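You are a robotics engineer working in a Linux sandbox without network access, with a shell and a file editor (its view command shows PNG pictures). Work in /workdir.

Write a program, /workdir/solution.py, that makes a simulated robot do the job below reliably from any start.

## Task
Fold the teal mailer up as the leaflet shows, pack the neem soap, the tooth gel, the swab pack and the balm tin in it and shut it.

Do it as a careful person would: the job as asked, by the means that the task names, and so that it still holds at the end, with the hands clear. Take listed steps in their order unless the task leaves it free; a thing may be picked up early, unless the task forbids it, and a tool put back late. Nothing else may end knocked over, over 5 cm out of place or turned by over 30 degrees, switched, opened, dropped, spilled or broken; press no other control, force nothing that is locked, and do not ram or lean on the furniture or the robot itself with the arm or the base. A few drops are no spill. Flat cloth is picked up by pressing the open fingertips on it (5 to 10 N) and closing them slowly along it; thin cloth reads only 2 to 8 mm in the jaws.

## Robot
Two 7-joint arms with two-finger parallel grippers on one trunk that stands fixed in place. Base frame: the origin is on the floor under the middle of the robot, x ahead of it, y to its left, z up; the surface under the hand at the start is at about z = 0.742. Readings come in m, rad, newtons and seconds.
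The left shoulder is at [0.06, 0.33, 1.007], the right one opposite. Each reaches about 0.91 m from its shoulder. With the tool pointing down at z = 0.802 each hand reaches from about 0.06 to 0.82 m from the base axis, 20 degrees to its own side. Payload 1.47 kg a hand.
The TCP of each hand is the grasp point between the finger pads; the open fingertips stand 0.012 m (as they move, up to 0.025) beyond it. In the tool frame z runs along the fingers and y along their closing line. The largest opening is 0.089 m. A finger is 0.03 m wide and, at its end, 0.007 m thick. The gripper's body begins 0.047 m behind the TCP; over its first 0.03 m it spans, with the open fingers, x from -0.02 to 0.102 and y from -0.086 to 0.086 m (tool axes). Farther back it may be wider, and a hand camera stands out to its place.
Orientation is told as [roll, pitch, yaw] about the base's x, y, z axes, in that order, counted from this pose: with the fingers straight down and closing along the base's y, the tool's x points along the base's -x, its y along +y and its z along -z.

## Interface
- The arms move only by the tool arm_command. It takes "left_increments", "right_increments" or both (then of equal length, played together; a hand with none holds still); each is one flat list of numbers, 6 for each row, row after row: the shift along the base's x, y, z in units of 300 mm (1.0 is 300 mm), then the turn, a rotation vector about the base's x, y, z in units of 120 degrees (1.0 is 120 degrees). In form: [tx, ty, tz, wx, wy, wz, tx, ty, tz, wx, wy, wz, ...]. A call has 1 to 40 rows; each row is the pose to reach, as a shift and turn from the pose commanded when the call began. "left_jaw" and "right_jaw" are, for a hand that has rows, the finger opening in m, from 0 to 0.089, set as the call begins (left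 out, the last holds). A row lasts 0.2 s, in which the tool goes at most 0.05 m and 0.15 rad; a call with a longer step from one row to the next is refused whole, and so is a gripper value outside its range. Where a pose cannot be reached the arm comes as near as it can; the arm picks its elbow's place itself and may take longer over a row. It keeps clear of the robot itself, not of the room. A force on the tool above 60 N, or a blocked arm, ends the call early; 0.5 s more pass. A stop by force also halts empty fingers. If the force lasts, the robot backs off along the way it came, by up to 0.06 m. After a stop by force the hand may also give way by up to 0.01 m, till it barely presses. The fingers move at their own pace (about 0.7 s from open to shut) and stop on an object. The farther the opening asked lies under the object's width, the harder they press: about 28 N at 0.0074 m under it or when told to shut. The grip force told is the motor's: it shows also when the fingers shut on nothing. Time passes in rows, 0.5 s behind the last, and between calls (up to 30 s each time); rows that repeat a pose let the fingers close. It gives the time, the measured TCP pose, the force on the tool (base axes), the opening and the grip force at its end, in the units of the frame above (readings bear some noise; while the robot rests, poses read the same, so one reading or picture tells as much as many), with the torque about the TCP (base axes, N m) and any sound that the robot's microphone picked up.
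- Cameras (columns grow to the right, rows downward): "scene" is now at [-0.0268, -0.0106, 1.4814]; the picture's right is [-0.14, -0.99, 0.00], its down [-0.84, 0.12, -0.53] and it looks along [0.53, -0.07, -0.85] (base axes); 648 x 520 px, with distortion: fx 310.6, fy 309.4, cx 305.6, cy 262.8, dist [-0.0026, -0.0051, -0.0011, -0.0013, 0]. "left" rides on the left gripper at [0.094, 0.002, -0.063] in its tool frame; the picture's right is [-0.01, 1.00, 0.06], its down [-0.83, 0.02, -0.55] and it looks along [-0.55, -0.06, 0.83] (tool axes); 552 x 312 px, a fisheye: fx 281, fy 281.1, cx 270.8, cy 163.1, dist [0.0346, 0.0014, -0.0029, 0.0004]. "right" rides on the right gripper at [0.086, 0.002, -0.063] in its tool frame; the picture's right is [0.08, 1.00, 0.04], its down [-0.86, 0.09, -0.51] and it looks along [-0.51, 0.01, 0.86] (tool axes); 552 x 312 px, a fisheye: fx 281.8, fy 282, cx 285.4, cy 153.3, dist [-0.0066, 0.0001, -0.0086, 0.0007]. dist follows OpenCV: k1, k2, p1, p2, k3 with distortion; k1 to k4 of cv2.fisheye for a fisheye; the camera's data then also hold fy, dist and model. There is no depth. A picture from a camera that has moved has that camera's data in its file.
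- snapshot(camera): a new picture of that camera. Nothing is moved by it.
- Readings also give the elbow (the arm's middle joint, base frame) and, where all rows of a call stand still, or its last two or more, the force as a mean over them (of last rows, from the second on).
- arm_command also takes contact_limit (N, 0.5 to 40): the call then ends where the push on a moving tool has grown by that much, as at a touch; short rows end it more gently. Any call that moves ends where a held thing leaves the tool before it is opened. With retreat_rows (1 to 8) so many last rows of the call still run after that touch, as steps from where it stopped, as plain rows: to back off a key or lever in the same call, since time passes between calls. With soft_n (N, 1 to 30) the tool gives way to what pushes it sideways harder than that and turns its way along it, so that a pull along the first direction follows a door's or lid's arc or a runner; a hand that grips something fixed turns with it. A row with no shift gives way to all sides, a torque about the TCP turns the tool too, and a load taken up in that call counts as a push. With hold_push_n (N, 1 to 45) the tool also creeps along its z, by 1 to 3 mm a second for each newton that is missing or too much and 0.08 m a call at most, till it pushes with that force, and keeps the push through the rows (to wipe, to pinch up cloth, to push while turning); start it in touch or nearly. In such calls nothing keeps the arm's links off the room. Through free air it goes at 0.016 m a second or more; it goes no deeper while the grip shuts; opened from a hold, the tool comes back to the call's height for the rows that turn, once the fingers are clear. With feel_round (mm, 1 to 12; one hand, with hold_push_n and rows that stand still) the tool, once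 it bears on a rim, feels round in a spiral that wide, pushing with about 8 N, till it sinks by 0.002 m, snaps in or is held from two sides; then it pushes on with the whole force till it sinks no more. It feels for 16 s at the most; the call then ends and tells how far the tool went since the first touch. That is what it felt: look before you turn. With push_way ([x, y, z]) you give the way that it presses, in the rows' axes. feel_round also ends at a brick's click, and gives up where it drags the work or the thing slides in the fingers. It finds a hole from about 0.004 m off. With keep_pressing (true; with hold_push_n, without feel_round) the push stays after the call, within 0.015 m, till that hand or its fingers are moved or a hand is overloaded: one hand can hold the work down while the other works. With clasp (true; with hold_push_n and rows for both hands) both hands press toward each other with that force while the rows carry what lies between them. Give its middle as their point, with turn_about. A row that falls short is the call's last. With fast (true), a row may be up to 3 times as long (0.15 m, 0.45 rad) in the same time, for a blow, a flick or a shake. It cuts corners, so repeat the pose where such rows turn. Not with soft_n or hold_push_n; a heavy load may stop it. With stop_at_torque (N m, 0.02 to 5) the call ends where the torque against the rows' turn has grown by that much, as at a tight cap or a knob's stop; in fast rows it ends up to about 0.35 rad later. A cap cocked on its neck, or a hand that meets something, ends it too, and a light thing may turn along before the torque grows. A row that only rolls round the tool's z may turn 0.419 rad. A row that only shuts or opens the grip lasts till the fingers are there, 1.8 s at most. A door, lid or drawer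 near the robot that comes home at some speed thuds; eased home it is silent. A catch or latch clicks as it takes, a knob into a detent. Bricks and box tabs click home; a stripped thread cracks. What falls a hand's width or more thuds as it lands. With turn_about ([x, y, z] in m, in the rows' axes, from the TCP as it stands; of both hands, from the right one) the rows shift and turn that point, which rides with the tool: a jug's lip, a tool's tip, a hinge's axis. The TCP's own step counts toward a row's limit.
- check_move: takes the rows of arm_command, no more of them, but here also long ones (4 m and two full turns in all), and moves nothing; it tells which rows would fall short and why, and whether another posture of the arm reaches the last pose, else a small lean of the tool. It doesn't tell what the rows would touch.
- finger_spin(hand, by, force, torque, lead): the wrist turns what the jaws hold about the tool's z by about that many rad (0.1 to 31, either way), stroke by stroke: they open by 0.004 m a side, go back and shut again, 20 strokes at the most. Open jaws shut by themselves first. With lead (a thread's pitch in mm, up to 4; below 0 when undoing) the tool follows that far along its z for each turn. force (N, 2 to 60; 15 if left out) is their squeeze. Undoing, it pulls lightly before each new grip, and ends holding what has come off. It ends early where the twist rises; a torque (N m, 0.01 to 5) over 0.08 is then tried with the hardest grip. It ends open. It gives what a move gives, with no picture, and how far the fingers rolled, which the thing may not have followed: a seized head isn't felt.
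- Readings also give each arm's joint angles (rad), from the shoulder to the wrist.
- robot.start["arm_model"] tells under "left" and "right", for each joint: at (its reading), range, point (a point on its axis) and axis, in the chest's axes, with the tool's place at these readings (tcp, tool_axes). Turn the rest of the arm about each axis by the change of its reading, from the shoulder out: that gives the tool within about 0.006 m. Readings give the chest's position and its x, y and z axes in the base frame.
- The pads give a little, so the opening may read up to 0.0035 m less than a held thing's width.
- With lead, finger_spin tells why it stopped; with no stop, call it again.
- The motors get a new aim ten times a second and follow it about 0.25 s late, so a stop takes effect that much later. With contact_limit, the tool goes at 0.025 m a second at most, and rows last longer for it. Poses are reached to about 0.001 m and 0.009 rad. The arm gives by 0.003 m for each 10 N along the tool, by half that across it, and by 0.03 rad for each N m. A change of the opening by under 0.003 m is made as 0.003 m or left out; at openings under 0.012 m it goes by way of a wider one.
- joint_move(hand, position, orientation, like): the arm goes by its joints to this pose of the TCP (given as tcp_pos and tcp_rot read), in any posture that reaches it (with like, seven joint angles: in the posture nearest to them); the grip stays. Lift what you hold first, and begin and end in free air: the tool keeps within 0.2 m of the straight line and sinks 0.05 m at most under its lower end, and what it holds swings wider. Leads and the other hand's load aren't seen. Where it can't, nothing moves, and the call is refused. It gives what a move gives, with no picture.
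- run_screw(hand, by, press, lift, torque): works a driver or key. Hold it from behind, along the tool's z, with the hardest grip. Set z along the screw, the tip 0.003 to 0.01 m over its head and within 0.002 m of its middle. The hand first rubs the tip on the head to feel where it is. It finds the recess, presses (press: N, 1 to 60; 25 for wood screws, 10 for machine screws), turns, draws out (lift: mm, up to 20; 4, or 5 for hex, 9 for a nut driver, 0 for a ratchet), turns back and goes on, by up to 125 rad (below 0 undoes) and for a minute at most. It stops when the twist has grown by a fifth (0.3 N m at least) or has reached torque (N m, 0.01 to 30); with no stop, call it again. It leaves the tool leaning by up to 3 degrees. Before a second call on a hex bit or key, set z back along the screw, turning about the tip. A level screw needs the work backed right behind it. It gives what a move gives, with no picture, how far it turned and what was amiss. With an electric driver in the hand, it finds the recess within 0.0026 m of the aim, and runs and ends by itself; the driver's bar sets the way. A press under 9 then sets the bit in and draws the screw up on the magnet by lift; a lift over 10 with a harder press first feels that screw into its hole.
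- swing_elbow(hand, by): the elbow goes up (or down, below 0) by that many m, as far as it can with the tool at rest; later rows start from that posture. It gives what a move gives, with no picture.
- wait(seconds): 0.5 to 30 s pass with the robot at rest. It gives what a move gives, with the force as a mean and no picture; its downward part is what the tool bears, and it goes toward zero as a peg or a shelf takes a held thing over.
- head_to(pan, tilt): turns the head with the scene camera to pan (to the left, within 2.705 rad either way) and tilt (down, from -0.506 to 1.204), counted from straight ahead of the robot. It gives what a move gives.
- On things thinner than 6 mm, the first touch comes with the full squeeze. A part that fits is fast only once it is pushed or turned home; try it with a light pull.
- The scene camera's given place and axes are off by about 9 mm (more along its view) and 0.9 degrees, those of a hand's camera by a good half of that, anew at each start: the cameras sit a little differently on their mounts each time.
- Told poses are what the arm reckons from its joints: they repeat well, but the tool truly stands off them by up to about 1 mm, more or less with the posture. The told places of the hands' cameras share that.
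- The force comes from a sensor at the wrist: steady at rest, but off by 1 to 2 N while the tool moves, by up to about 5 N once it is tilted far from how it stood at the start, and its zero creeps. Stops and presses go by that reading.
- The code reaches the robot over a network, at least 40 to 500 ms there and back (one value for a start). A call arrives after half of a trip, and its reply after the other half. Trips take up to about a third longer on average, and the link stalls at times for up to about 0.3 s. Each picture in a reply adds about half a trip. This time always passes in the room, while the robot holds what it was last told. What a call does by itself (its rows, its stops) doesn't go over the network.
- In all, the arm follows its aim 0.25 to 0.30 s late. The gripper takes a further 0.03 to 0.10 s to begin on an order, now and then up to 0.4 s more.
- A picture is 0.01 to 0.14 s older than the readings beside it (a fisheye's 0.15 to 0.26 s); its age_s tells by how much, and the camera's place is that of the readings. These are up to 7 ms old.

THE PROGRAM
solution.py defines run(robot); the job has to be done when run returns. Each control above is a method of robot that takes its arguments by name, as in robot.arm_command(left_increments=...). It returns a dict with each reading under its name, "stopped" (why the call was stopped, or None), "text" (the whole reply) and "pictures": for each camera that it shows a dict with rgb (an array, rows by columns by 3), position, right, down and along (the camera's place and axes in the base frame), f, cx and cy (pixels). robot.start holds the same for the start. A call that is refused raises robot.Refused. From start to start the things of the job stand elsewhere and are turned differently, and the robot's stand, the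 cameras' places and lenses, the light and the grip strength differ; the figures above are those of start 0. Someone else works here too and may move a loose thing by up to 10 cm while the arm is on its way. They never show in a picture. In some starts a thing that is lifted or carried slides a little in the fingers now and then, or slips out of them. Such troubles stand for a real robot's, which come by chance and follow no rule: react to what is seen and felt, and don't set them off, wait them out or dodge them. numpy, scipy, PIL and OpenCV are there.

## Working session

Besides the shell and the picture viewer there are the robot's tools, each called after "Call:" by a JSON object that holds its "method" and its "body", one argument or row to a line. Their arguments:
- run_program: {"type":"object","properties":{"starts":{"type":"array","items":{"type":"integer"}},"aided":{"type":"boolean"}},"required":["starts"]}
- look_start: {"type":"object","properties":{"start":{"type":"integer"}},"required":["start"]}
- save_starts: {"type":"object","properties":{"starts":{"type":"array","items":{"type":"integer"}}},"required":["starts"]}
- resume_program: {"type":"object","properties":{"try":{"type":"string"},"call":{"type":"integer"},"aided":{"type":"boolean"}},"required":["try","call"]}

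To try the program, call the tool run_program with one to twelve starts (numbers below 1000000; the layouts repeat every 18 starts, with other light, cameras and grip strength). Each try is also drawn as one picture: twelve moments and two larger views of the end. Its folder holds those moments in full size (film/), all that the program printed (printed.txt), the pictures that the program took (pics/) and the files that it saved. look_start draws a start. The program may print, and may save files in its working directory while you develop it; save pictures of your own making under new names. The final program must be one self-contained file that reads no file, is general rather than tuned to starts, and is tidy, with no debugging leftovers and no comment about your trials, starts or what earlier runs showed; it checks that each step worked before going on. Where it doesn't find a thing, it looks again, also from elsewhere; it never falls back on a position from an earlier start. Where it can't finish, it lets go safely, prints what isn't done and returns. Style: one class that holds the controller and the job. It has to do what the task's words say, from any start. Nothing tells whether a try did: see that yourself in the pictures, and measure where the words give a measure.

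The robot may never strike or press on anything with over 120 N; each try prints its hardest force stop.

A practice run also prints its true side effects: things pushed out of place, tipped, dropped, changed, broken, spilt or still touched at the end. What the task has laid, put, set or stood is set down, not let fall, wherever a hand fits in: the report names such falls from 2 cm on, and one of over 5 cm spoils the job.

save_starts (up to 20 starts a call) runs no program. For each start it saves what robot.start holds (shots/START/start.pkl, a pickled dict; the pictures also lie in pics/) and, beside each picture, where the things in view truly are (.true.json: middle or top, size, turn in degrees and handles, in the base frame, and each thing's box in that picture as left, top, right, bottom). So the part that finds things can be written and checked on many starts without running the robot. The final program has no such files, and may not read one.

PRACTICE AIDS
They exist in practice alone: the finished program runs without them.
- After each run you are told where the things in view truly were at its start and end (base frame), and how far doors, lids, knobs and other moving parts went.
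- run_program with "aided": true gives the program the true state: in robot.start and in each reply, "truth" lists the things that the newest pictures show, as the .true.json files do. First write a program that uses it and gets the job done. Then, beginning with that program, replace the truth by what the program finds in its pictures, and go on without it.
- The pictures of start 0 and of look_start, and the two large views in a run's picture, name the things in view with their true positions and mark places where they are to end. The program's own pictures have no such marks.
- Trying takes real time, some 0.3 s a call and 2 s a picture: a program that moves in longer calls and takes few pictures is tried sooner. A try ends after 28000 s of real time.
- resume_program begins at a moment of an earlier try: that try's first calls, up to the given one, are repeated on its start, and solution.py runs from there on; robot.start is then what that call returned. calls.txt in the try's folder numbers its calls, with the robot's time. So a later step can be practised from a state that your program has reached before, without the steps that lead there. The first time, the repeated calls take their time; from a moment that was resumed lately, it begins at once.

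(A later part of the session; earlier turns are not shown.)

```bash
cd /workdir && cat src/e_goods.py src/f_slide.py src/h_pack.py
```

```text
    # ------------------------------------------------------------------ handling goods

    def find_goods(self, names):
        """Rough poses of goods on the table, by the head camera and, for those it misses, the hand cameras."""
        self.stand_back()
        goods = self.spot_goods(self.snap("scene"), names)
        for s, x in ((RIGHT, 420), (LEFT, 420), (RIGHT, 560), (LEFT, 560)):
            if len(goods) < len(names):
                self.swing(s, pose((x, -300 * s, self.table + 280), -25 * s * Z) @ DOWN)
                self.go(s, jaw=OPEN, hold=2)
                goods = {**self.spot_goods(self.snap(HANDS[s]), names), **goods}
                self.stand_back(s)
        for name in names:
            if name not in goods:
                raise RuntimeError(f"the {name} was not found")
        return goods

    def reachable(self, s, goal):
        joints, miss = self.posture(s, goal)
        return miss < 1 and 0.35 < joints[3] < 2.8 and abs(joints[6]) < 2.9

    def room_for_fingers(self, name, goods, yaw):
        """The gap between the open fingers, at this yaw round a good, and the other goods."""
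        out = np.abs(cos_sin(yaw) if name != TIN else U[:2]) @ self.sizes[name][:2] / 2 + 7
        fingers = [(side * (out + u), v, 0) for side in (1, -1) for u in (0, FINGER_SHANK) for v in (-FINGER_HALF, 0, FINGER_HALF)]
        fingers = apply(goods[name] @ pose(turn=yaw * Z), fingers)
        return min([(abs(apply(np.linalg.inv(place), fingers)[:, :2]) - self.sizes[other][:2] / 2).max(axis=1).min()
                    for other, place in goods.items() if other != name] + [15])

    def look_at(self, s, name, good, yaw, lean, floor):
        """A good's exact pose and size by a hand camera, from another side if it has moved or glares."""
        for aside in (0, 70, -70, 0, 70, -70):
            self.swing(s, good @ pose(turn=yaw * Z) @ tool(aside, -1.5 * lean, 95, lean=(0, -lean), opening=OPEN))
            self.go(s, jaw=OPEN, hold=2)
            shot = self.snap(HANDS[s])
            seen = self.spot_goods(shot, [name], floor).get(name)
            if seen is None:
                continue
            turn = 0 if name == TIN else (heading(seen) - heading(good) + 90) % 180 - 90
            seen = pose(seen[:3, 3] - good[:3, 3]) @ good @ pose(turn=turn * Z)
            seen, size, share = self.fit_good(shot, name, seen, (6, 6, 0, 0, 0, 10, 5))
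            moved, good = np.linalg.norm(between(good, seen)[0]), seen
            if moved < 15 and share > 0.65:
                return good, size
        raise RuntimeError(f"the {name} could not be made out")

    def pick(self, s, name, good, grip, floor=0.0):
        """Take a good and lift it a little; returns its pose in the hand.

        grip is (yaw, lean toward the camera, shift toward the camera, depth of the fingertips).
        """
        yaw, lean, offset, depth = grip
        good, size = self.look_at(s, name, good, yaw, lean, floor)
        width = size[0] if name == TIN or yaw % 180 == 0 else size[1]
        grasp = good @ pose(turn=yaw * Z) @ tool(0, -offset, size[2] - depth, lean=(0, -lean), opening=width)
        self.go(s, pose(25 * Z) @ grasp, jaw=width + 14)
        self.reach(s, grasp)
        self.squeeze(s, name, width)
        self.sizes[name] = size * (Z + (U + V) * (self.opening(s) + 0.5) / width)
        self.carrying = s
        self.go(s, pose(30 * Z) @ grasp, step=12, hold=1)
        return np.linalg.inv(grasp) @ good

    def squeeze(self, s, name, width):
        """Close by small steps until the jaws hold, so that a light carton is not crushed."""
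        for under in (2.5, 5.5, 8.5):
            self.go(s, jaw=width - under, hold=2)
            if self.reading[HANDS[s] + "_grip_force"] > 3:
                return
        raise RuntimeError(f"the jaws did not take the {name}")

    def release(self, s, by):
        if self.carrying == s:
            self.carrying = None
        self.go(s, jaw=self.opening(s) + by, hold=2)

    def parking_space(self, name, goods):
        """For each cell of GRID, how much room a good lying there leaves to the work and to the other goods."""
        x, y = GRID[..., 0], GRID[..., 1]
        ahead = x - self.bench()[0, 3]
        taken = (abs(y) < 270) | ((y < 0) & (y > -350) & (ahead > 150))
        for box in self.route()[::3]:
            taken |= cv2.dilate(self.footprint(box), np.ones((11, 11))) > 0
        radius = {key: np.linalg.norm(size[:2]) / 2 for key, size in self.sizes.items()}
        room = CELL * cv2.distanceTransform((~taken).astype(np.uint8), cv2.DIST_L2, 5)
        for other, place in goods.items():
            if other != name:
                room = np.minimum(room, np.hypot(x - place[0, 3], y - place[1, 3]) - radius[other] - 20)
        stretch = np.hypot(x - SHOULDERS[LEFT][0], abs(y) - SHOULDERS[LEFT][1])
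        return np.min([room - radius[name], stretch - 350, 660 - stretch], axis=0)

    def park(self, name, goods):
        """Put a good aside on the nearest bare spot that is out of the way."""
        good = goods[name]
        s = LEFT if good[1, 3] > 0 else RIGHT
        view = cv2.GaussianBlur(self.from_above(self.snap("scene"), 0), (0, 0), 1)
        rough = cv2.morphologyEx(view, cv2.MORPH_GRADIENT, np.ones((3, 3))).max(axis=2) > 0.12 * view.max(axis=2)
        way = np.linalg.norm(GRID[..., :2] - good[:2, 3], axis=2)
        bare = CELL * cv2.distanceTransform((~rough | (way < 70)).astype(np.uint8), cv2.DIST_L2, 5) > 60
        inward = GRID[..., 0] - self.edge(GRID[..., 1])
        free = bare & (self.parking_space(name, goods) > 12) & (abs(inward - 200) < 135) & (abs(GRID[..., 1] + 400 * s) < 115)
        if not free.any():
            raise RuntimeError(f"there is no room to put the {name} aside")
        shift = (GRID[free][way[free].argmin()] - good[:3, 3]) * (1, 1, 0)
        yaws = {TIN: range(0, 360, 30), SOAP: (90, 270, 0, 180)}.get(name, (90, 270))
        yaws = sorted(yaws, key=lambda yaw: abs((heading(good) + yaw + 90 * s + 180) % 360 - 180) / 90
                      - self.room_for_fingers(name, goods, yaw))
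        grips = ((yaw, lean, 0, 12 - abs(lean) / 8) for lean in (0, 25, -25) for yaw in yaws
                 if all(self.reachable(s, pose(move) @ good @ pose(turn=yaw * Z) @ tool(0, 0, 8, lean=(0, -lean)))
                        for move in (0 * Z, 90 * Z, shift)))
        grip = next(grips, None)
        if grip is None:
            raise RuntimeError(f"the {name} is out of reach")
        held = self.pick(s, name, good, grip)
        shift += (good[:3, 3] - (self.aim[s] @ held)[:3, 3]) * (1, 1, 0)
        self.go(s, pose(shift) @ self.aim[s], step=25)
        self.go(s, pose(-30 * Z) @ self.aim[s], step=6)
        self.release(s, 12)
        self.go(s, pose(90 * Z) @ self.aim[s])

    def make_room(self, names):
        """Put aside each good that lies in the way of the work or is hard to get at."""
        for _ in range(3 * len(names)):
            goods = self.find_goods(names)
            cells = {name: tuple(np.round((place[:2, 3] - GRID[0, 0, :2]) / CELL).astype(int)) for name, place in goods.items()}
            awkward = [name for name in names if self.parking_space(name, goods)[cells[name]] < 0]
            if not awkward:
                return goods
            self.park(min(awkward, key=lambda name: self.parking_space(name, {})[cells[name]]), goods)
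        raise RuntimeError("the goods could not be put aside")

    # ------------------------------------------------------------------ sliding the flat blank

    def upright_frame(self, x, y):
        return pose((x, y, self.table), -90 * Z)

    def brink(self):
        """Where the blank's front wall overhangs the table, so that a finger gets under it."""
        x = self.edge(15) + 64
        return self.upright_frame(x, np.interp(x, (320, 400), (70, 30)))

    def bench(self):
        """Where the mailer stands for the rest of the job: farther out once its lid is off the table."""
        roomy = min(self.edge(0) + 190, 470) if self.angles["back"] > 60 else 405
        return self.upright_frame(max(roomy, *(self.edge([-150, 150]) + 75)), 0)

    def route(self):
        """Poses by which the flat blank gets to the brink: to the middle, round, then forward; none once it is there."""
        goal, yaw = self.brink(), heading(self.box)
        if self.angles["front"] > 40 or abs(yaw) < 5 and np.all(abs(goal - self.box)[:2, 3] < (11, 20)):
            return []
        stops = [(apply(self.box, HUB), yaw)]
        if abs(yaw) > 6:
            ahead = (max(goal[0, 3], 405) + HUB[1], max(self.edge(0) + 180, 440))
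            stops += [((np.interp(abs(turned), (5, 50), ahead), 0, self.table), turned) for turned in (yaw, np.clip(yaw, -50, 50), 0)]
        stops = [np.array([*place, turned]) for place, turned in stops + [(apply(goal, HUB), 0)]]
        steps = [step for a, b in zip(stops, stops[1:])
                 for step in np.linspace(a, b, 1 + int(np.ceil(np.linalg.norm((b - a) * (1, 1, 1, 3.6)) / 8)))[1:]]
        return [pose(step[:3], (step[3] - 90) * Z) @ pose(-HUB) for step in stops[:1] + steps]

    def stroke_length(self, route, corners):
        """How many poses of the route the hands can follow with their fingers in these corners."""
        only_pushes = min(corners[LEFT][1], corners[RIGHT][1]) > 0
        for count, box in enumerate(route):
            tips = {s: apply(box, (*corners[s], 0)) for s in HANDS}
            for s, tip in tips.items():
                before = apply(route[max(count - 1, 0)], (*corners[s], 0))
                inward, inward_before = tip[0] - self.edge(tip[1]), before[0] - self.edge(before[1])
                if (tips[LEFT][1] - tips[RIGHT][1] < 130 or not 320 < np.linalg.norm((tip - SHOULDERS[s])[:2]) < 690
                        or -25 < inward_before < min(inward - 0.5, -5) or only_pushes and (tip - before) @ box[:3, 1] > 0.5):
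                    return count
        return len(route)

    def slide_to_brink(self):
        """Slide and turn the blank with a finger of each hand in an inner corner of its outline."""
        pairs = [{s: (s * 153, 71) for s in HANDS}]
        pairs += [{s: (side * u, v), -s: (-side * 153, -71)} for u, v in ((153, 71), (92, 221)) for side in (1, -1) for s in HANDS]
        for _ in range(10):
            self.stand_back()
            self.locate()
            self.make_room(list(SIZES))
            route = self.route()
            if not route:
                return
            corners = max(pairs, key=lambda pair: self.stroke_length(route, pair))
            route = route[:self.stroke_length(route, corners)]
            if len(route) < 2:
                break
            midway = heading(route[0] + route[-1])
            yaws = {s: 180 * round((-135 * s - midway) / 180) for s in HANDS}

            def finger(s, box, z, gap=0):
                return box @ tool(*(corners[s] + gap * np.sign(corners[s])), z, yaw=yaws[s])

            for s in HANDS:
                self.swing(s, finger(s, self.box, 90, 4))
            self.move({s: [finger(s, self.box, 15, 4)] for s in HANDS}, dict.fromkeys(HANDS, 0), step=20)
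            self.move({s: [finger(s, self.box, -1, 4)] for s in HANDS}, step=4)
            if max(self.fingertips(s)[2] for s in HANDS) < self.table + 1.8:
                self.move({s: [finger(s, box, -1) for box in route] for s in HANDS}, step=8.5, hold=1)
                self.box = route[-1]
            self.move({s: [finger(s, self.box, 15, 3), finger(s, self.box, 90, 4)] for s in HANDS})
        raise RuntimeError("the blank could not be brought to the table's edge")


    # ------------------------------------------------------------------ packing

    def berth(self, name):
        """Where a good's middle is to lie, and the last bit of its way there, which ends at the walls."""
        length, width, _ = self.sizes[name]
        side = INSIDE_U - FINGER_SHANK - length / 2
        return np.array({SWABS: [(side + 2, INSIDE_V + 3 - width / 2, BOARD), (8, 11, 0)],
                         SOAP: [(-side - 1, INSIDE_V + 3 - width / 2, BOARD), (-8, 11, 0)],
                         TIN: [(side - 3, 2 - self.sizes[SWABS][1] / 2, BOARD), (4, 0, 0)],
                         GEL: [(length / 2 - 80, FINGER_SHANK - INSIDE_V + width / 2, BOARD), (0, -5, 0)]}[name])

    def check_hold(self, s, name, held):
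        """Make sure that the good has neither dropped nor slid in the fingers."""
        expected = self.measured(s) @ held
        seen, _, share = self.fit_good(self.snap(HANDS[s]), name, expected, (3, 3, 3, 5, 5, 2, 0))
        shift, turn = between(expected, seen)
        print("  hold", shift, turn, share)
        if self.reading[HANDS[s] + "_grip_force"] < 2 or share < 0.3 or np.linalg.norm(shift) > 10 or np.linalg.norm(turn) > 20:
            raise RuntimeError(f"the {name} has slipped")

    def stow(self, name, good):
        """Carry a good from the table to its berth; returns the hand, which ends above the mailer."""
        s = LEFT if good[1, 3] > self.box[1, 3] else RIGHT
        yaw, lean = -90 * s * (name == GEL), GRIPS[name][0]
        ways = [good @ pose(turn=turn * Z) for turn in range(0, 360, 30 if name == TIN else 180)]
        ways = [way for way in ways if self.reachable(s, way @ pose(turn=yaw * Z) @ tool(0, 0, 50, lean=(0, -lean)))]
        if not ways:
            raise RuntimeError(f"the {name} is out of reach")
        good = min(ways, key=lambda way: abs((heading(way) + yaw + 115 * s + 180) % 360 - 180))
        held = self.pick(s, name, good, (yaw, *GRIPS[name]))
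        place, last_bit = self.berth(name)

        def bearing(position, turn=0):
            return self.box @ pose(position, turn * Z) @ np.linalg.inv(held)

        way_back = [self.aim[s]]
        try:
            self.go(s, bearing((230 * s, -20, 30), -45 * s * (name != GEL)), step=25, hold=2)
            self.locate()
            self.check_hold(s, name, held)
            way_back[:0] = bearing(place - last_bit + 62 * Z), pose(35 * Z) @ self.aim[s]
            self.go(s, *way_back[1::-1], step=20)
            self.reach(s, bearing(place - last_bit + 25 * Z))
            self.go(s, bearing(place + 25 * Z), step=4, hold=1)
            self.go(s, bearing(place), step=2.5, touch=3)
        except RuntimeError:
            self.go(s, *way_back, step=20)
            raise
        self.release(s, 5)
        self.go(s, pose(75 * Z) @ self.aim[s], step=12)
        return s

    def spread(self, s):
        """Push the swabs toward their side wall by opening the jaws between them and the other wall."""
        def between_them(z, opening):
            return self.at(gap / 2 - INSIDE_U, 25, z, lean=(0, -17), opening=opening)

        # The finger that let the swabs go has shown where their wall is.
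        wall = apply(np.linalg.inv(self.box), self.fingertips(s))[0] + self.opening(s) / 2 + FINGER_SHANK
        self.box = self.shifted(self.box, u=wall - INSIDE_U - 3, v=3)
        gap = INSIDE_U + 82 - self.sizes[SWABS][0]
        self.go(s, between_them(80, gap - 55), jaw=gap - 55, hold=1)
        self.reach(s, between_them(12, gap - 55))
        for opening in gap - np.array([38, 30, 40]):
            self.go(s, between_them(11, opening), jaw=opening, hold=2)
        self.go(s, between_them(85, gap - 40), step=20)

    def contents(self, s):
        """Look into the mailer from above and name the goods that lie in it."""
        self.go(s, self.at(10 * s, -20, 190), jaw=0)
        self.go(s, self.at(10 * s, -10, 190, yaw=-90 * s, lean=(15 * s, 0)), hold=3)
        shot, inside = self.snap(HANDS[s]), []
        for name, good in self.spot_goods(shot, SIZES, BOARD).items():
            good, size, _ = self.fit_good(shot, name, good, (6, 6, 0, 0, 0, 10, 0))
            local = np.linalg.inv(self.box) @ good
            reach = abs(local[:2, 3]) + (size[:2] if name == TIN else abs(local[:2, :3]) @ size) / 2
            print("  content", name, reach)
            if np.all(reach < (INSIDE_U + 6, INSIDE_V + 6)):
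                inside.append(name)
        self.withdraw(s)
        return inside

    def pack(self, name):
        good = self.find_goods([name])[name]
        self.locate()
        s = self.stow(name, good)
        if name == SWABS:
            self.spread(s)
        if name not in self.contents(s):
            raise RuntimeError(f"the {name} is not in the mailer")
```

```bash
cd /workdir && cat src/g_fold.py src/i_shut.py src/y_job.py
```

```text
    # ------------------------------------------------------------------ folding the tray

    def pressing(self, u, v, z, **how):
        """at() for a hand that holds the card down: it draws back as it presses, so as not to shove."""
        return self.at(u, v + 0.4 * min(z - BOARD, 0), z, **how)

    @staticmethod
    def wall_states(wall):
        return [{wall: angle, **{(wall + " ear", s): -15 * (angle > 80) for s in HANDS}} for angle in (0, 15, 32, 50, 70, 87)]

    def fold_front(self):
        """The left hand holds the floor down; a right finger lifts the overhanging wall and bends it over."""
        def hold(z):
            return self.pressing(0, 25, z, yaw=180, lean=(-30, 12), spot=(FINGER_HALF, -FINGER_TIP, 0))

        def under(angle):
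            c, n = cos_sin(angle)
            if angle > 80:
                return self.at(25, -END - 40 * c - 1.5 * n, 1.5 + 40 * n - 1.5 * c, yaw=180, lean=(8, 0),
                               spot=(FINGER_HALF, FINGER_TIP, 0))
            return self.at(25, -END - 48.5 * c, 1.5 + 48.5 * n, yaw=180, lean=(8, -np.interp(angle, (20, 60), (20, 0))),
                           spot=(FINGER_HALF, 0, -np.interp(angle, (0, 50), (28, 10))))

        self.slide_to_brink()
        self.swing(LEFT, hold(100))
        self.go(LEFT, hold(20), jaw=0, step=25)
        self.go(LEFT, hold(-14), step=5, hold=2)
        self.confirm_place()
        self.swing(RIGHT, self.at(50, -125, 90, yaw=180, lean=(8, 0)))
        self.go(RIGHT, self.shifted(under(0), v=-17, z=40), jaw=0, step=25)
        self.reach(RIGHT, self.shifted(under(0), v=-15))
        self.go(RIGHT, *map(under, range(0, 156, 5)), step=10, hold=DWELL)
        self.go(RIGHT, *map(under, range(135, 64, -10)))
        self.move({LEFT: [hold(100)], RIGHT: [self.shifted(self.aim[RIGHT], u=20, v=-10, z=80)]})
        self.stand_back()
        self.locate(*self.wall_states("front"))
        if self.angles["front"] < 72:
            raise RuntimeError("the front wall does not stand")

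    def take_front(self, s, lean=35):
        """Grip the front wall, leaning out of the other hand's way, and set the mailer on the bench."""
        def grip(z):
            return self.box @ about((0, -END, BOARD / 2), tilt * U) @ tool(30 * s, -END, z, yaw=-90 * s, lean=(lean * s, 0))

        # A loose wall is held just short of upright; a locked one is held high, clear of the goods.
        tilt, height = (2, 26) if self.angles["front"] != 90 else (0, 36)
        self.swing(s, self.beside(s, grip(70)))
        self.locate()
        self.go(s, grip(70), jaw=40)
        self.reach(s, grip(height))
        self.go(s, jaw=0, hold=3)
        if not 1 < self.opening(s) < 2 * BOARD:
            raise RuntimeError("the front wall is not in the jaws")
        self.confirm_place()
        goal, self.box = self.bench() @ np.linalg.inv(self.box) @ self.aim[s], self.bench()
        self.go(s, pose(4 * Z) @ self.aim[s], pose(4 * Z) @ goal, pose(-2 * Z) @ goal, step=20)

    def leave_front(self, s):
        self.go(s, pose(2 * Z) @ self.aim[s], jaw=30, hold=2)
        self.withdraw(s, pose(55 * Z) @ self.aim[s])

    def lever(self, angle):
        """The right fingers, nearly level, behind the lid when the back wall is at this angle."""
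        c, n = cos_sin(angle + min(0.8 * angle, 10))
        clear = 1.5 + max(7 * n + 15 * abs(c), 13 * n + 8 * abs(c)) + 8 * max(c, 0)
        v, z = (END, 1.5) + WALL * cos_sin(angle) + (122 * c + clear * n, 122 * n - clear * c)
        return self.at(62, v, z, yaw=-90, lean=(70, 0))

    def lift_lid(self):
        """Tip the blank by its front wall to get the right fingers under the lid, and break the back crease."""
        def hold(z):
            return self.pressing(0, 2, z, yaw=90, lean=(-15, 0), spot=-FINGER_HALF * U)

        self.take_front(LEFT, lean=5)
        held = np.linalg.inv(self.box) @ pose(2 * Z) @ self.aim[LEFT]
        self.go(LEFT, self.box @ about(-150 * U, -20 * V) @ held, step=20)
        self.swing(RIGHT, self.at(200, 200, 130, yaw=-90, lean=(55, 0)))
        self.go(RIGHT, *(self.at(u, 227, 32, yaw=-90, lean=(70, 0)) for u in (150, 62)), jaw=0, step=25, hold=1)
        self.go(LEFT, self.box @ about(-END * V, 11 * U) @ held, step=20, hold=1)
        self.go(LEFT, jaw=40, hold=3)
        self.go(LEFT, pose(55 * Z) @ self.aim[LEFT])
        self.go(LEFT, hold(75), hold(25), jaw=0)
        self.go(LEFT, hold(-8), step=4, hold=2)
        self.go(RIGHT, *map(self.lever, range(20, 76, 5)), hold=2)
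        self.go(RIGHT, *map(self.lever, range(65, 20, -10)), self.shifted(self.lever(25), u=120))
        self.withdraw(LEFT, hold(80))
        self.inspect(*self.wall_states("back"))
        if self.angles["back"] < 24:
            raise RuntimeError("the lid was not lifted")

    def fold_back(self):
        """Lever the back wall over by the lid, then press it down near its crease until it stays upright."""
        def hold(z):
            return self.pressing(-186, 0, z, yaw=90, lean=(-35, 0), opening=70, spot=-FINGER_HALF * U)

        def press(angle, along):
            c, n = cos_sin(angle)
            return self.at(0, END + along * c + 1.5 * n, 1.5 + along * n - 1.5 * c, yaw=-90,
                           lean=(np.interp(along, (70, 110, 140), (10, 30, 60)), 0), spot=(-FINGER_HALF, -FINGER_TIP, 0))

        if np.linalg.norm(between(self.box, self.bench())[0]) > 20:
            self.take_front(LEFT)
            self.leave_front(LEFT)
        self.come_in(LEFT, hold(20), jaw=70)
        self.go(LEFT, hold(-7), step=4, hold=2)
        self.confirm_place()
        start = int(self.angles["back"]) - 10
        inward = [press(134, along) for along in (140, 110, 70, 40)]
        self.swing(RIGHT, self.shifted(self.lever(start), u=120, z=30))
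        self.go(RIGHT, self.shifted(self.lever(start), u=100), jaw=0)
        self.go(RIGHT, *map(self.lever, range(start, 131, 4)), *inward, step=20)
        for angle in range(160, 190, 2):
            self.go(RIGHT, press(angle, 40), step=5, hold=1)
            if self.measured(RIGHT)[2, 3] - self.sag[RIGHT] < press(self.overbend, 40)[2, 3]:
                break
        self.go(RIGHT, hold=DWELL)
        self.go(RIGHT, *inward[::-1], *map(self.lever, range(120, 60, -10)))
        self.withdraw(RIGHT, self.shifted(self.lever(60), u=130))
        self.withdraw(LEFT, hold(40))
        self.inspect(*self.wall_states("back"))
        if self.angles["back"] < 86:
            self.overbend += 3 * (self.angles["back"] > 78)
            raise RuntimeError("the back wall does not stand")

    def fold_ears(self, s):
        """One hand holds the front wall; the other pushes the two ears on its side round."""
        def push(end, angle, gap=0):
            c, n = cos_sin(angle)
            along, clear = np.interp(angle, (90, 135), (32, 40)), 5.4 * abs(n) + 15 * abs(c) + 1.5 + gap
            return self.at(s * (SIDE_MIDDLE + along * c + clear * n), end * (54 - along * n + clear * c), 13,
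                           yaw=-12 * s, lean=(48 * s, 0))

        self.take_front(-s)
        self.swing(s, self.beside(s, push(1, 0)))
        for end in (-1, 1):
            self.go(s, self.shifted(push(end, -35, 18), u=70 * s), push(end, -35, 12), jaw=0)
            self.go(s, *(push(end, angle) for angle in range(-30, 151, 15)), push(end, 157 + 2 * end), hold=DWELL)
            self.go(s, *(push(end, angle) for angle in range(120, 59, -20)), self.shifted(push(end, 60), u=50 * s))
        self.withdraw(s)
        self.leave_front(-s)
        ears = ("front ear", s), ("back ear", s)
        self.inspect(*({ears[0]: front, ears[1]: back} for front in (89, -15) for back in (89, -15)))
        if min(self.angles[ear] for ear in ears) < 65:
            raise RuntimeError(f"the {HANDS[s]} ears do not stand in")

    def right_back(self, s):
        """Nudge the back wall, which the ears' folding has pushed out, to just short of upright."""
        def behind_wing(u, gap):
            return self.at(u * s, END + 17 + gap, 105, yaw=-12 * s, lean=(48 * s, 0))

        self.come_in(s, behind_wing(190, 25), behind_wing(100, 25), jaw=0)
        self.go(s, behind_wing(100, 0), step=6, hold=3)
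        self.withdraw(s, behind_wing(100, 25), behind_wing(190, 25))

    def raise_side(self, s):
        """The other hand, which holds the mailer, tips it so that a finger gets under this side and lifts it."""
        def under(angle, gap=0):
            c, n = cos_sin(angle)
            return self.at(s * (SIDE + gap + 103.5 * c), -3, 1.5 + 103.5 * n, yaw=-90 * s,
                           lean=(s * np.interp(angle, (30, 80), (35, 5)), 0),
                           spot=(FINGER_HALF, 0, -np.interp(angle, (15, 40), (8, 15))))

        held = self.aim[-s]
        self.swing(s, self.beside(s, under(20)))
        self.go(-s, self.box @ about(-100 * s * U, -9 * s * V) @ np.linalg.inv(self.box) @ pose(2 * Z) @ held)
        self.go(s, under(16, 20), under(16, -3), jaw=0, step=20, hold=2)
        self.go(-s, pose(-2 * Z) @ held, step=4, hold=2)
        self.go(s, *map(under, range(20, 106, 5)), hold=2)
        self.go(s, *map(under, range(90, 39, -10)), under(40, 30))

    def astride(self, s, u, z, opening=36):
        """Jaws across a side wall, with the inner finger's pad at u."""
        return self.at(s * (u + opening / 2), -8, z, lean=(0, -6), opening=opening)

    def roll_side(self, s):
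        """Roll the inner wall over the ears with one finger, then pinch it against the outer wall."""
        def arc(bend, outer=90):
            along = np.interp(bend, (0, 90), (42, 31.5))
            u, z = (SIDE, 1.5) + WALL * cos_sin(outer + 2) + along * cos_sin(outer + bend) + 1.5 * cos_sin(outer + bend - 90)
            return self.astride(s, u + FINGER_TIP, z)

        bent = int(np.clip(self.angles["top", s] + self.angles["inner", s] - 20, 0, 80))
        self.come_in(s, self.astride(s, 205, 62), jaw=36)
        self.go(s, *(arc(bent, outer) for outer in (42, 66, 90)), step=15, hold=2)
        self.go(s, *map(arc, [*range(bent + 10, 90, 10), 90]), hold=2)
        self.go(s, self.astride(s, 72, 46), self.astride(s, 73, 20), step=5, hold=2)
        # Backing off straightens a finger that friction has curled; the pinch needs it at the wall's foot.
        self.go(s, self.astride(s, 68, 24), step=5, hold=1)
        self.go(s, self.astride(s, 64, 10, 44), jaw=44, step=5, hold=1)
        for width in (34, 26, 18):
            self.go(s, self.astride(s, 101 - width, 9, width), jaw=width, hold=2)
        self.go(s, self.astride(s, INSIDE_U + 1, 10, 10), jaw=0, hold=4)
        self.go(s, self.astride(s, INSIDE_U, 4, 10), hold=8)
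        if self.opening(s) > 13:
            raise RuntimeError(f"the {HANDS[s]} wall did not roll over")

    def fold_side(self, s):
        """Raise and roll a side wall, and press it down until its tabs click into the floor."""
        creases = [(name, s) for name in ("outer", "top", "inner")]
        states = [dict(zip(creases, state)) for state in ((90, 90, 90), (50, 58, 45), (46, 10, 0), (0, 0, 0))]
        if self.angles["outer", s]:
            self.inspect(*states)
        self.take_front(-s)
        if self.angles["outer", s] < 35:
            self.raise_side(s)
            self.angles.update(states[2])
        if self.angles["outer", s] < 90:
            if self.angles["outer", -s] < 90:
                self.right_back(s)
            self.roll_side(s)
            self.go(s, self.astride(s, INSIDE_U, 12, 10), jaw=24, hold=3)
            self.go(s, self.astride(s, INSIDE_U, 64, 10))
        else:
            self.come_in(s, self.astride(s, INSIDE_U, 80, 10))
        self.go(s, self.astride(s, INSIDE_U, 60, 10), jaw=0, hold=2)
        self.go(s, self.astride(s, INSIDE_U, 39, 10), step=3, hold=4)
        clicked = "click" in self.reading["text"]
        self.withdraw(s, self.astride(s, INSIDE_U, 80, 10))
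        self.leave_front(-s)
        was_up = self.angles["outer", s] == 90
        self.inspect(*states)
        if self.angles["outer", s] < 90 or not (clicked or was_up):
            raise RuntimeError(f"the {HANDS[s]} wall did not lock")
        self.angles.update(dict.fromkeys(["front", "back", ("front ear", s), ("back ear", s)], 90))

    # ------------------------------------------------------------------ the lid

    def fold_flap(self):
        """The right hand takes the tuck flap from the side and rolls it forward."""
        def grip(angle, u=68):
            return self.box @ about(crease, angle * U) @ tool(u, crease[1], crease[2] + 34, yaw=90, lean=(89, 0))

        self.inspect({"flap": 2, "lid": 2}, {"flap": 45, "lid": 2}, {"flap": 80, "lid": 2})
        crease, start = apply(self.panel_poses(np.eye(4), self.angles)["flap"], (0, FLAP[0][1], 0)), int(self.angles["flap"])
        self.take_front(LEFT)
        self.go(RIGHT, pose(70 * Z) @ self.aim[RIGHT], jaw=40)
        self.swing(RIGHT, grip(start, 230))
        self.go(RIGHT, grip(start, 110))
        self.reach(RIGHT, grip(start))
        self.go(RIGHT, jaw=0, hold=3)
        if not 1 < self.opening(RIGHT) < 2 * BOARD:
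            raise RuntimeError("the tuck flap is not in the jaws")
        self.go(RIGHT, *map(grip, range(start, 143, 5)), hold=DWELL)
        self.go(RIGHT, *map(grip, range(135, 80, -5)))
        self.go(RIGHT, jaw=30, hold=2)
        self.go(RIGHT, grip(85, 230))
        self.leave_front(LEFT)
        self.inspect({"flap": 80, "lid": 2}, {"flap": 2, "lid": 2})
        if self.angles["flap"] < 60:
            raise RuntimeError("the tuck flap does not stay folded")

    def fold_wing(self, s):
        """Push a wing round with one finger, then pinch it against the lid."""
        def fingers(u, ahead, opening=40):
            return self.at(s * u, END - ahead + opening / 2, 104, yaw=-90 * s, lean=(89 * s, 0), opening=opening)

        def arc(angle):
            c, n = cos_sin(angle)
            return fingers(WING[0][0] + 34 * c + 1.5 * n, 34 * n - 1.5 * c - FINGER_TIP)

        self.take_front(-s)
        self.come_in(s, fingers(160, -30), fingers(121, -25), jaw=40)
        self.go(s, *map(arc, range(10, 91, 10)), step=10, hold=1)
        self.go(s, fingers(72, 28), fingers(60, 21), fingers(46, 18), step=5, hold=1)
        self.go(s, fingers(43, 19, 29), jaw=29, hold=1)
        self.go(s, fingers(40, self.pinch[s] - 1.5, self.pinch[s]), jaw=self.pinch[s], hold=DWELL)
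        self.go(s, fingers(46, 58, 62), jaw=62, step=5, hold=2)
        self.withdraw(s, fingers(135, 58, 62))
        self.leave_front(-s)
        self.inspect({("wing", s): 89}, {("wing", s): 45}, {("wing", s): 2})
        if self.angles["wing", s] < 87:
            self.pinch[s] -= 1.5 * (self.angles["wing", s] > 80)
            raise RuntimeError(f"the {HANDS[s]} wing does not stay folded")

    def lower_lid(self):
        """Break the lid's crease, pressing on its top edge so that the mailer is not shoved."""
        def on_edge(angle, radius=LID - 1.5):
            c, n = cos_sin(angle)
            return self.at(0, END - 2.5 - radius * n, RIM + radius * c, opening=40)

        self.go(RIGHT, pose(100 * Z) @ self.aim[RIGHT], jaw=40)
        self.swing(RIGHT, self.shifted(on_edge(0), u=150, z=70))
        self.locate()
        self.go(RIGHT, on_edge(0, 170), on_edge(0, 125))
        self.go(RIGHT, on_edge(0), step=5, hold=1)
        if self.go(RIGHT, *map(on_edge, range(5, 81, 5)), touch=12):
            raise RuntimeError("a wing catches on its wall")
        self.go(RIGHT, hold=DWELL)
        self.go(RIGHT, *map(on_edge, range(70, 29, -10)), on_edge(30, 150), self.shifted(on_edge(30, 150), u=200))

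    def tuck_lid(self):
        """With the left hand behind the mailer, bend the flap in, steer it behind the front wall and press."""
        def backstop(u, gap, z):
            return self.at(u, END + gap, z, yaw=180, lean=(0, 30), opening=60, spot=-FINGER_HALF * U)

        def over_crease(angle, along, lean=47.5, gap=0):
            """The rear fingertip on the lid, this far from its hinge, and the front one on the flap."""
            return (self.box @ about((0, END, RIM), angle * U)
                    @ tool(0, END + 1.5 + gap, RIM + along, yaw=-90, lean=(0, lean), opening=50, spot=25 * V))

        start = self.angles["lid"]
        self.come_in(LEFT, backstop(-160, 30, 60), backstop(0, 25, 40), jaw=60, step=25)
        self.go(LEFT, backstop(0, 1, 36), step=8, hold=1)
        self.swing(RIGHT, self.shifted(over_crease(start, 95, gap=8), u=200, z=50))
        self.confirm_place()
        self.go(RIGHT, self.shifted(over_crease(start, 95, gap=8), z=50), over_crease(start, 95, gap=8), jaw=50)
        self.go(RIGHT, over_crease(start, 74, gap=2), step=8, hold=1)
        for stage in ((55, 66), (60, 56), (62, 51), (66, 51), (70, 51), (74, 52, 58), (79, 62, 77), (90, 80, 90)):
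            self.go(RIGHT, over_crease(*stage), step=4, hold=1)
        self.go(RIGHT, pose(-7 * Z) @ self.aim[RIGHT], step=3, hold=DWELL)
        self.withdraw(RIGHT, pose(90 * Z) @ self.aim[RIGHT])
        self.withdraw(LEFT, backstop(0, 25, 45), backstop(-160, 30, 60))

    def shut_lid(self):
        states = [{"lid": 2}, {"lid": 40}, {"lid": 72}, {"lid": 89}]
        if self.angles["lid"] < 25:
            self.lower_lid()
            self.inspect(*states)
        if self.angles["lid"] < 25:
            raise RuntimeError("the lid did not come down")
        self.tuck_lid()
        self.inspect(*states)
        if self.angles["lid"] < 86:
            raise RuntimeError("the lid does not stay shut")

    # ------------------------------------------------------------------ the job

    def let_go(self):
        """Set down what is carried, open the jaws and draw both hands clear."""
        for s in HANDS:
            if self.fingertips(s)[2] > self.table + 220:
                continue
            try:
                if self.carrying == s:
                    self.go(s, pose((self.table - self.fingertips(s)[2]) * Z) @ self.aim[s], step=4, touch=3)
                self.release(s, 14)
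                backed = self.aim[s] @ pose(-90 * Z)
                self.go(s, backed, pose(40 * Z) @ backed, step=15)
            except RuntimeError as trouble:
                self.carrying = None
                print(f"while letting go: {trouble}")
        self.stand_back()

    def attempt(self, step, *arguments):
        """Run a step; if it goes wrong, let go and try it again."""
        for tries_left in range(TRIES - 1, -1, -1):
            try:
                return step(*arguments)
            except RuntimeError as trouble:
                self.let_go()
                if not tries_left:
                    raise
                print(f"{trouble}; trying again")
```

```bash
cd /workdir && cat src/z_dev.py src/z_exp.py mk.py la lf tmp/ed.py tmp/off.py; ls; ls runs 2>/dev/null | tail -5; nproc; free -g
```

```text
# ---- dev
import pickle, builtins, traceback, os, sys
np.set_printoptions(precision=1, suppress=True, linewidth=200)
_log = open('log.txt', 'w')
def print(*a): builtins.print(*a, file=_log, flush=True)
SH = {'front wall': 'FW', 'back wall': 'BW', 'lid': 'LID', 'tuck flap': 'TUCK', 'front ear': 'fe', 'back ear': 'be', 'outer wall': 'ow', 'wall top': 'wt', 'inner wall': 'iw', 'lid wing': 'wg'}
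KEEP = ('sag', 'mounts', 'table', 'edge', 'box', 'angles', 'sizes', 'carrying', 'aim', 'packed', 'layout', 'overbend', 'pinch')
class Dev(Exp, MailerJob):
    n = 0; truth = None; verbose = True
    def __init__(self, robot):
        super().__init__(robot); self.truth = robot.start.get('truth')
    def call(self, control, **kw):
        self.n += 1
        try: return super().call(control, **kw)
        finally:
            L = self.reading; self.truth = L.get('truth')
            fr = [f for f in traceback.extract_stack()[:-1] if f.name not in ('move', 'go', 'swing', 'call', 'stand_back', 'reach', 'withdraw', 'come_in')][-1]
            o = f'{self.n} {fr.name}:{fr.lineno} {control[:5]}'
            for s in (LEFT, RIGHT):
                h = HANDS[s]; q = L[h + '_joint angles']
                if self.box is not None and (h + '_increments' in kw or kw.get('hand') == h or np.linalg.norm(np.array(L[h + '_wrist_force']) - self.__dict__.setdefault('f0', {}).get(s, 0)) > 3):
                    F = self.box[:3, :3].T @ np.array(L.get(h + '_mean force', L[h + '_wrist_force'])); self.__dict__.setdefault('f0', {})[s] = np.array(L[h + '_wrist_force'])
                    o += f' {h[0].upper()}{np.round(apply(np.linalg.inv(self.box), self.fingertips(s)), 1).tolist()}F{np.round(F).astype(int).tolist()}w{self.opening(s):.0f}g{L[h + "_grip_force"]:.0f}'.replace(', ', ',')
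                if (h + '_increments' in kw or kw.get('hand') == h) and (q[3] > 2.82 or q[3] < 0.4 or max(abs(q[i]) for i in (0, 2, 4, 6)) > 2.95): o += f' NEAR{h[0]}' + '|'.join(f'{a:.1f}' for a in q)
            ex = [l for l in L['text'].splitlines() if not l.startswith(('clock', 'left_', 'right_', 'chest', 'head', 'left joints', 'right joints', 'stops so far'))]
            print(o, self.ang(), *[e[:60] for e in ex])
    def fresh(self, n, x):
        o = self.__dict__.setdefault('oldp', {})
        if n in o and abs(np.array(x) - o[n]).max() < 0.0015: return False
        o[n] = x; return True
    def true_box(self):
        T = {t['name']: t for t in self.truth or []}; m = T.get('teal mailer')
        return m and pose((*(np.array(m['centre'][:2]) * 1000), self.table), m['yaw'] * Z)
    def ang(self):
        o = []; m = ''
        if self.box is None: return ''
        for t in self.truth or []:
            n = t['name']
            if 'centre' in t and 'now' not in t:
                p = apply(np.linalg.inv(self.box), np.array(t['centre']) * 1000); y = t['yaw'] + 90 - heading(self.box)
                if n == 'teal mailer': m = f"M{np.round(p).astype(int).tolist()}y{(y + 180) % 360 - 180:.0f}t{t['tilt']} ".replace(', ', ',') * self.fresh(n, [*p / 1000, y / 1000, t['tilt'] / 1000]) + m
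                else:
                    if self.true_box() is not None: self.tb = self.true_box()
                    tb = self.__dict__.get('tb', self.box); p = apply(np.linalg.inv(tb), np.array(t['centre']) * 1000); y = t['yaw'] + 90 - heading(tb)
                if n != 'teal mailer' and abs(p[0]) < 150 and abs(p[1]) < 120 and self.angles['back'] and self.fresh(n, [*p / 2000, y / 2000, t['tilt'] / 3000]): m += f"{n[:4]}{np.round(p).astype(int).tolist()}y{(y + 90) % 180 - 90:.0f}t{t['tilt']} ".replace(', ', ',')
            if 'now' in t:
                n = n[12:]; k = ''
                if n.startswith(('left', 'right')): k = n[0].upper(); n = n.split(' ', 1)[1]
                k += SH[n]; old = self.__dict__.setdefault('old', {})
                if abs(t['now'] - old.get(k, 0)) > 1.5: o.append(f"{k}={t['now']:.0f}"); old[k] = t['now']
        return m + ' '.join(sorted(o))
    def snap(self, name):
        self.n += 1; real = self.robot; outer = self
        class Tap:
            def snapshot(_, camera):
                r = real.snapshot(camera=camera); outer.truth = r.get('truth')
                pickle.dump(dict(pic=r['pictures'][camera], name=camera, truth=outer.truth, state=outer.state()), open(f's{outer.n:03d}_{camera}.pkl', 'wb'))
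                return r
        self.robot = Tap()
        try: return super().snap(name)
        finally: self.robot = real
    def state(self): return {k: getattr(self, k) for k in KEEP + ('n',) if hasattr(self, k)}
    def mark(self, tag):
        pickle.dump(self.state(), open(f'state{self.n}.pkl', 'wb')); print(f'## {tag} call {self.n} t={self.reading["clock"]:.0f}')
    def restore(self, blob):
        self.__dict__.update(pickle.loads(blob))
    def fit_mailer(self, shots, box, creases):
        r = super().fit_mailer(shots, box, creases); self.__dict__.setdefault('shares', []).append(round(r[2], 2)); return r
    def fit_good(self, shot, name, good, spread):
        r = super().fit_good(shot, name, good, spread)
        for t in self.truth or []:
            if t['name'] == name: print(f'  good {self.n} {name} err', apply(r[0], r[1] * Z / 2) - np.array(t['centre']) * 1000, f"{(heading(r[0]) - t['yaw']) % 180 - 90:.1f} t{t['tilt']}", 'size err', r[1] - np.array(t['size']) * 1000, f'share {r[2]:.2f}')
        return r
    def locate(self, *a, **k):
        self.shares = []
        try: return super().locate(*a, **k)
        finally:
            tb = self.true_box()
            print(f'  locate {self.n}', self.box[:2, 3], f'{heading(self.box):.1f}', '/'.join(f'{x*100:.0f}' for x in self.shares), '' if tb is None else f'err {(self.box - tb)[:2, 3]} {heading(self.box) - heading(tb):.1f}', [round(self.angles[c]) for c in ('back', *(a[0] if a else ()))], self.ang())
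    def calibrate(self, shots):
        sh = super().calibrate(shots); tb = self.true_box()
        z = [t['foot_top_z'][0] for t in self.truth or [] if 'foot_top_z' in t]
        print('  calib', sh, f'table {self.table:.1f}', z[:1], f'sag {self.sag[1]:.1f}', '' if tb is None else f'err {(self.box - tb)[:2, 3]} {heading(self.box) - heading(tb):.1f}')
def run(robot):
    j = Dev(robot)
    if STATE: j.restore(STATE)
    try: script(j)
    except RuntimeError as e: print('FAILED', e, traceback.format_exc().splitlines()[-9:-1:2])
    except Exception: print(traceback.format_exc())
    j.mark('end')
class Exp:
    def locked(self):
        for k in self.angles:
            if k in ('front', 'back') or k[0] in ('front ear', 'back ear', 'outer', 'top', 'inner'): self.angles[k] = 90
#!/usr/bin/env python3
"""mk.py final | mk.py 'stmt; stmt' [run call]"""
import sys,glob,py_compile
src=''.join(open(f).read() for f in sorted(glob.glob('/workdir/src/[a-y]_*.py')))
if sys.argv[1]!='final':
    src+=open('/workdir/src/z_exp.py').read()+open('/workdir/src/z_dev.py').read()
    blob=None
    if len(sys.argv)>2: blob=open(glob.glob(f'/workdir/runs/{sys.argv[2]}*/state{sys.argv[3]}.pkl')[0],'rb').read()
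    src+=f'STATE = {blob!r}\ndef script(j):\n'
    for st in sys.argv[1].split(';'):
        st=st.strip(); src+=f'    j.{st}; j.mark({st!r})\n'
open('/workdir/solution.py','w').write(src); py_compile.compile('/workdir/solution.py',doraise=True)
#!/bin/bash
./lg "${1:-[0-9]}" ${2:-1} | sed -E 's/ M\[-?[0-2],-?[0-2],[123]\]y-?[01]t0//; s/:[0-9]+ / /'
#!/bin/bash
./lg "${1:-[0-9]}" ${2:-1} | sed -E 's/ M\[-?[0-2],-?[0-2],[123]\]y-?[01]t0//; s/:[0-9]+ / /' | grep -E "=|NEAR|locate|FAIL|click|stop|M\[|good|Error|again|^runs"; tail -1 $(ls -d runs/${1:-}* | sort | tail -1)/log.txt
class F:
    def __init__(s,p): s.p='/workdir/src/'+p; s.s=open(s.p).read()
    def rep(s,a,b):
        assert s.s.count(a)>=1,a; s.s=s.s.replace(a,b); s.w(); return s
    def cut(s,a,b,new):
        i=s.s.index(a); k=s.s.index(b,i) if b else len(s.s); s.s=s.s[:i]+new+s.s[k:]; s.w(); return s
    def add(s,new): s.s+=new; s.w(); return s
    def w(s): open(s.p,'w').write(s.s)
import glob,pickle,json,os,time,sys
import numpy as np, cv2
np.set_printoptions(precision=2,suppress=True,linewidth=200)
src=''.join(open(f).read() for f in sorted(glob.glob('/workdir/src/[a-y]_*.py')))
open('/workdir/tmp/job.py','w').write(src)
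sys.path.insert(0,'/workdir/tmp')
from job import *
class Fake:
    def __init__(s,st): s.start=st; s.pics=st.get('pictures')
    def snapshot(s,camera): return {'pictures':s.pics}
def load(k):
    st=pickle.load(open(f'/workdir/shots/{k}/start.pkl','rb')); j=MailerJob(Fake(st))
    T={t['name']:t for c in ('left','right','scene') for t in json.load(open(f'/workdir/shots/{k}/pics/000_{c}.true.json'))['things']}
    j.table=np.mean([T['teal mailer']['foot_top_z'][0],T['teal mailer']['foot_top_z'][1]-.003,T['teal mailer']['centre'][2]-.0015])*1000
    return j,T
STARTS=sorted(map(int,os.listdir('/workdir/shots')))
def draw(j,shot,sc=2,extra=()):
    im=cv2.resize((np.clip(shot['rgb'],0,1)**0.8*255).astype(np.uint8),None,fx=sc,fy=sc,interpolation=cv2.INTER_CUBIC)
    _,o,n=j.trace_mailer(shot,lambda x:(j.panel_poses(j.box,j.angles),j.mounts),None)
    for p in o(None): cv2.circle(im,tuple(np.round((p+.5)*sc-.5).astype(int).tolist()),1,(255,0,0),-1)
    for P in extra:
        for p in P: cv2.circle(im,tuple(np.round((p+.5)*sc-.5).astype(int).tolist()),1,(255,0,255),-1)
    return im[::-1,::-1,::-1] if shot['name']!='scene' else im[...,::-1]
def mont(ims,cols,out='/workdir/tmp/a.png'):
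    H=max(i.shape[0] for i in ims);W=max(i.shape[1] for i in ims)
    ims=[cv2.copyMakeBorder(np.ascontiguousarray(i),0,H-i.shape[0],0,W-i.shape[1],0) for i in ims]
    while len(ims)%cols: ims.append(ims[0]*0)
    cv2.imwrite(out,np.vstack([np.hstack(ims[i:i+cols]) for i in range(0,len(ims),cols)]))
def snapshot(path):
    d=pickle.load(open(glob.glob('/workdir/runs/'+path)[0],'rb')); j=MailerJob.__new__(MailerJob); j.__dict__.update(d['state'])
    j.robot=Fake({'pictures':{d['name']:d['pic']}}); return j,j.snap(d['name']),d['truth']
def crop(j,shot,im,sc,r=90):
    c=(j.project(shot,j.camera(shot),apply(j.box,(0,0,70)))*sc).astype(int)
    return im[max(c[1]-r*sc*3//4,0):c[1]+r*sc*3//4,max(c[0]-r*sc,0):c[0]+r*sc]
__pycache__
dev
la
lf
lg
mk.py
pics
runs
shots
solution.py
src
start0
tmp
053_start14
054_start14
055_start14
056_start14
057_start14
2
               total        used        free      shared  buff/cache   available
Mem:               3           0           3           0           0           3
Swap:              0           0           0
```

```bash
cd /workdir && ./la 057 | tail -20; ls runs/057*/ | head -30; cat lg
```

```text
runs/057_start14
489 lower_lid R[228,-0,220]F[-1,-2,0]w40g0 neem[-41,29,13]y0t0 toot[-32,-23,13]y1t0 swab[45,33,12]y0t0 balm[50,-13,11]y-4t0 Lbe=89 Lfe=89 Liw=87 Low=89 Lwg=88 Lwt=92 Row=89 Rwg=90 Rwt=92 TUCK=81
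490 lower_lid R[150,50,221]F[1,0,0]w40g0 
  locate 491 [441.   -2] 0.4 90 err [1.  0] 0.4 [90] 
492 lower_lid R[-0,50,175]w40g0 BW=90
493 lower_lid R[0,50,153]F[2,-1,6]w40g1 FW=90 TUCK=92
494 lower_lid R[-0,-48,68]F[0,1,2]w40g0 LID=79 Rfe=89 TUCK=78
495 lower_lid R[-0,-49,68]F[1,1,2]w40g0 
496 lower_lid R[199,-24,180]F[1,0,0]w40g0 
497 inspect R[230,0,120]F[-1,-1,1]w40g0 Riw=87
498 inspect L[-240,0,125]w88g0 
499 inspect L[-240,0,125]w88g0 R[239,0,125]F[-1,-1,0]w88g0 
  locate 502 [441.   -3] -179.3 47/67/73/73/61/24/70/72 err [ 1.  -0] -179.3 [90, 88] M[0,1,1]y179t0 LID=47
503 tuck_lid L[240,-1,125]w88g0 
FAILED a move was refused: it found no way there; nothing moved ['  File "solution.py", line 247, in swing', '                        orientation=angles.tolist(), like=self.posture(s, goal)[0].tolist())', '    try: return super().
## end call 503 t=926
calls.txt
film
film.png
log.txt
pics
printed.txt
s491_scene.pkl
s500_scene.pkl
s501_right.pkl
s502_left.pkl
solution.py
state503.pkl
#!/bin/bash
# lg [run glob] [from] : show log of the newest run
d=$(ls -d runs/${1:-*}* | sort | tail -1); echo $d; tail -n +${2:-1} $d/log.txt | sed -E 's/ (arm_c|joint)//; s/F\[0,0,0\]//g; s/\.[0-9]([],])/\1/g' | cut -c1-${3:-230}
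```

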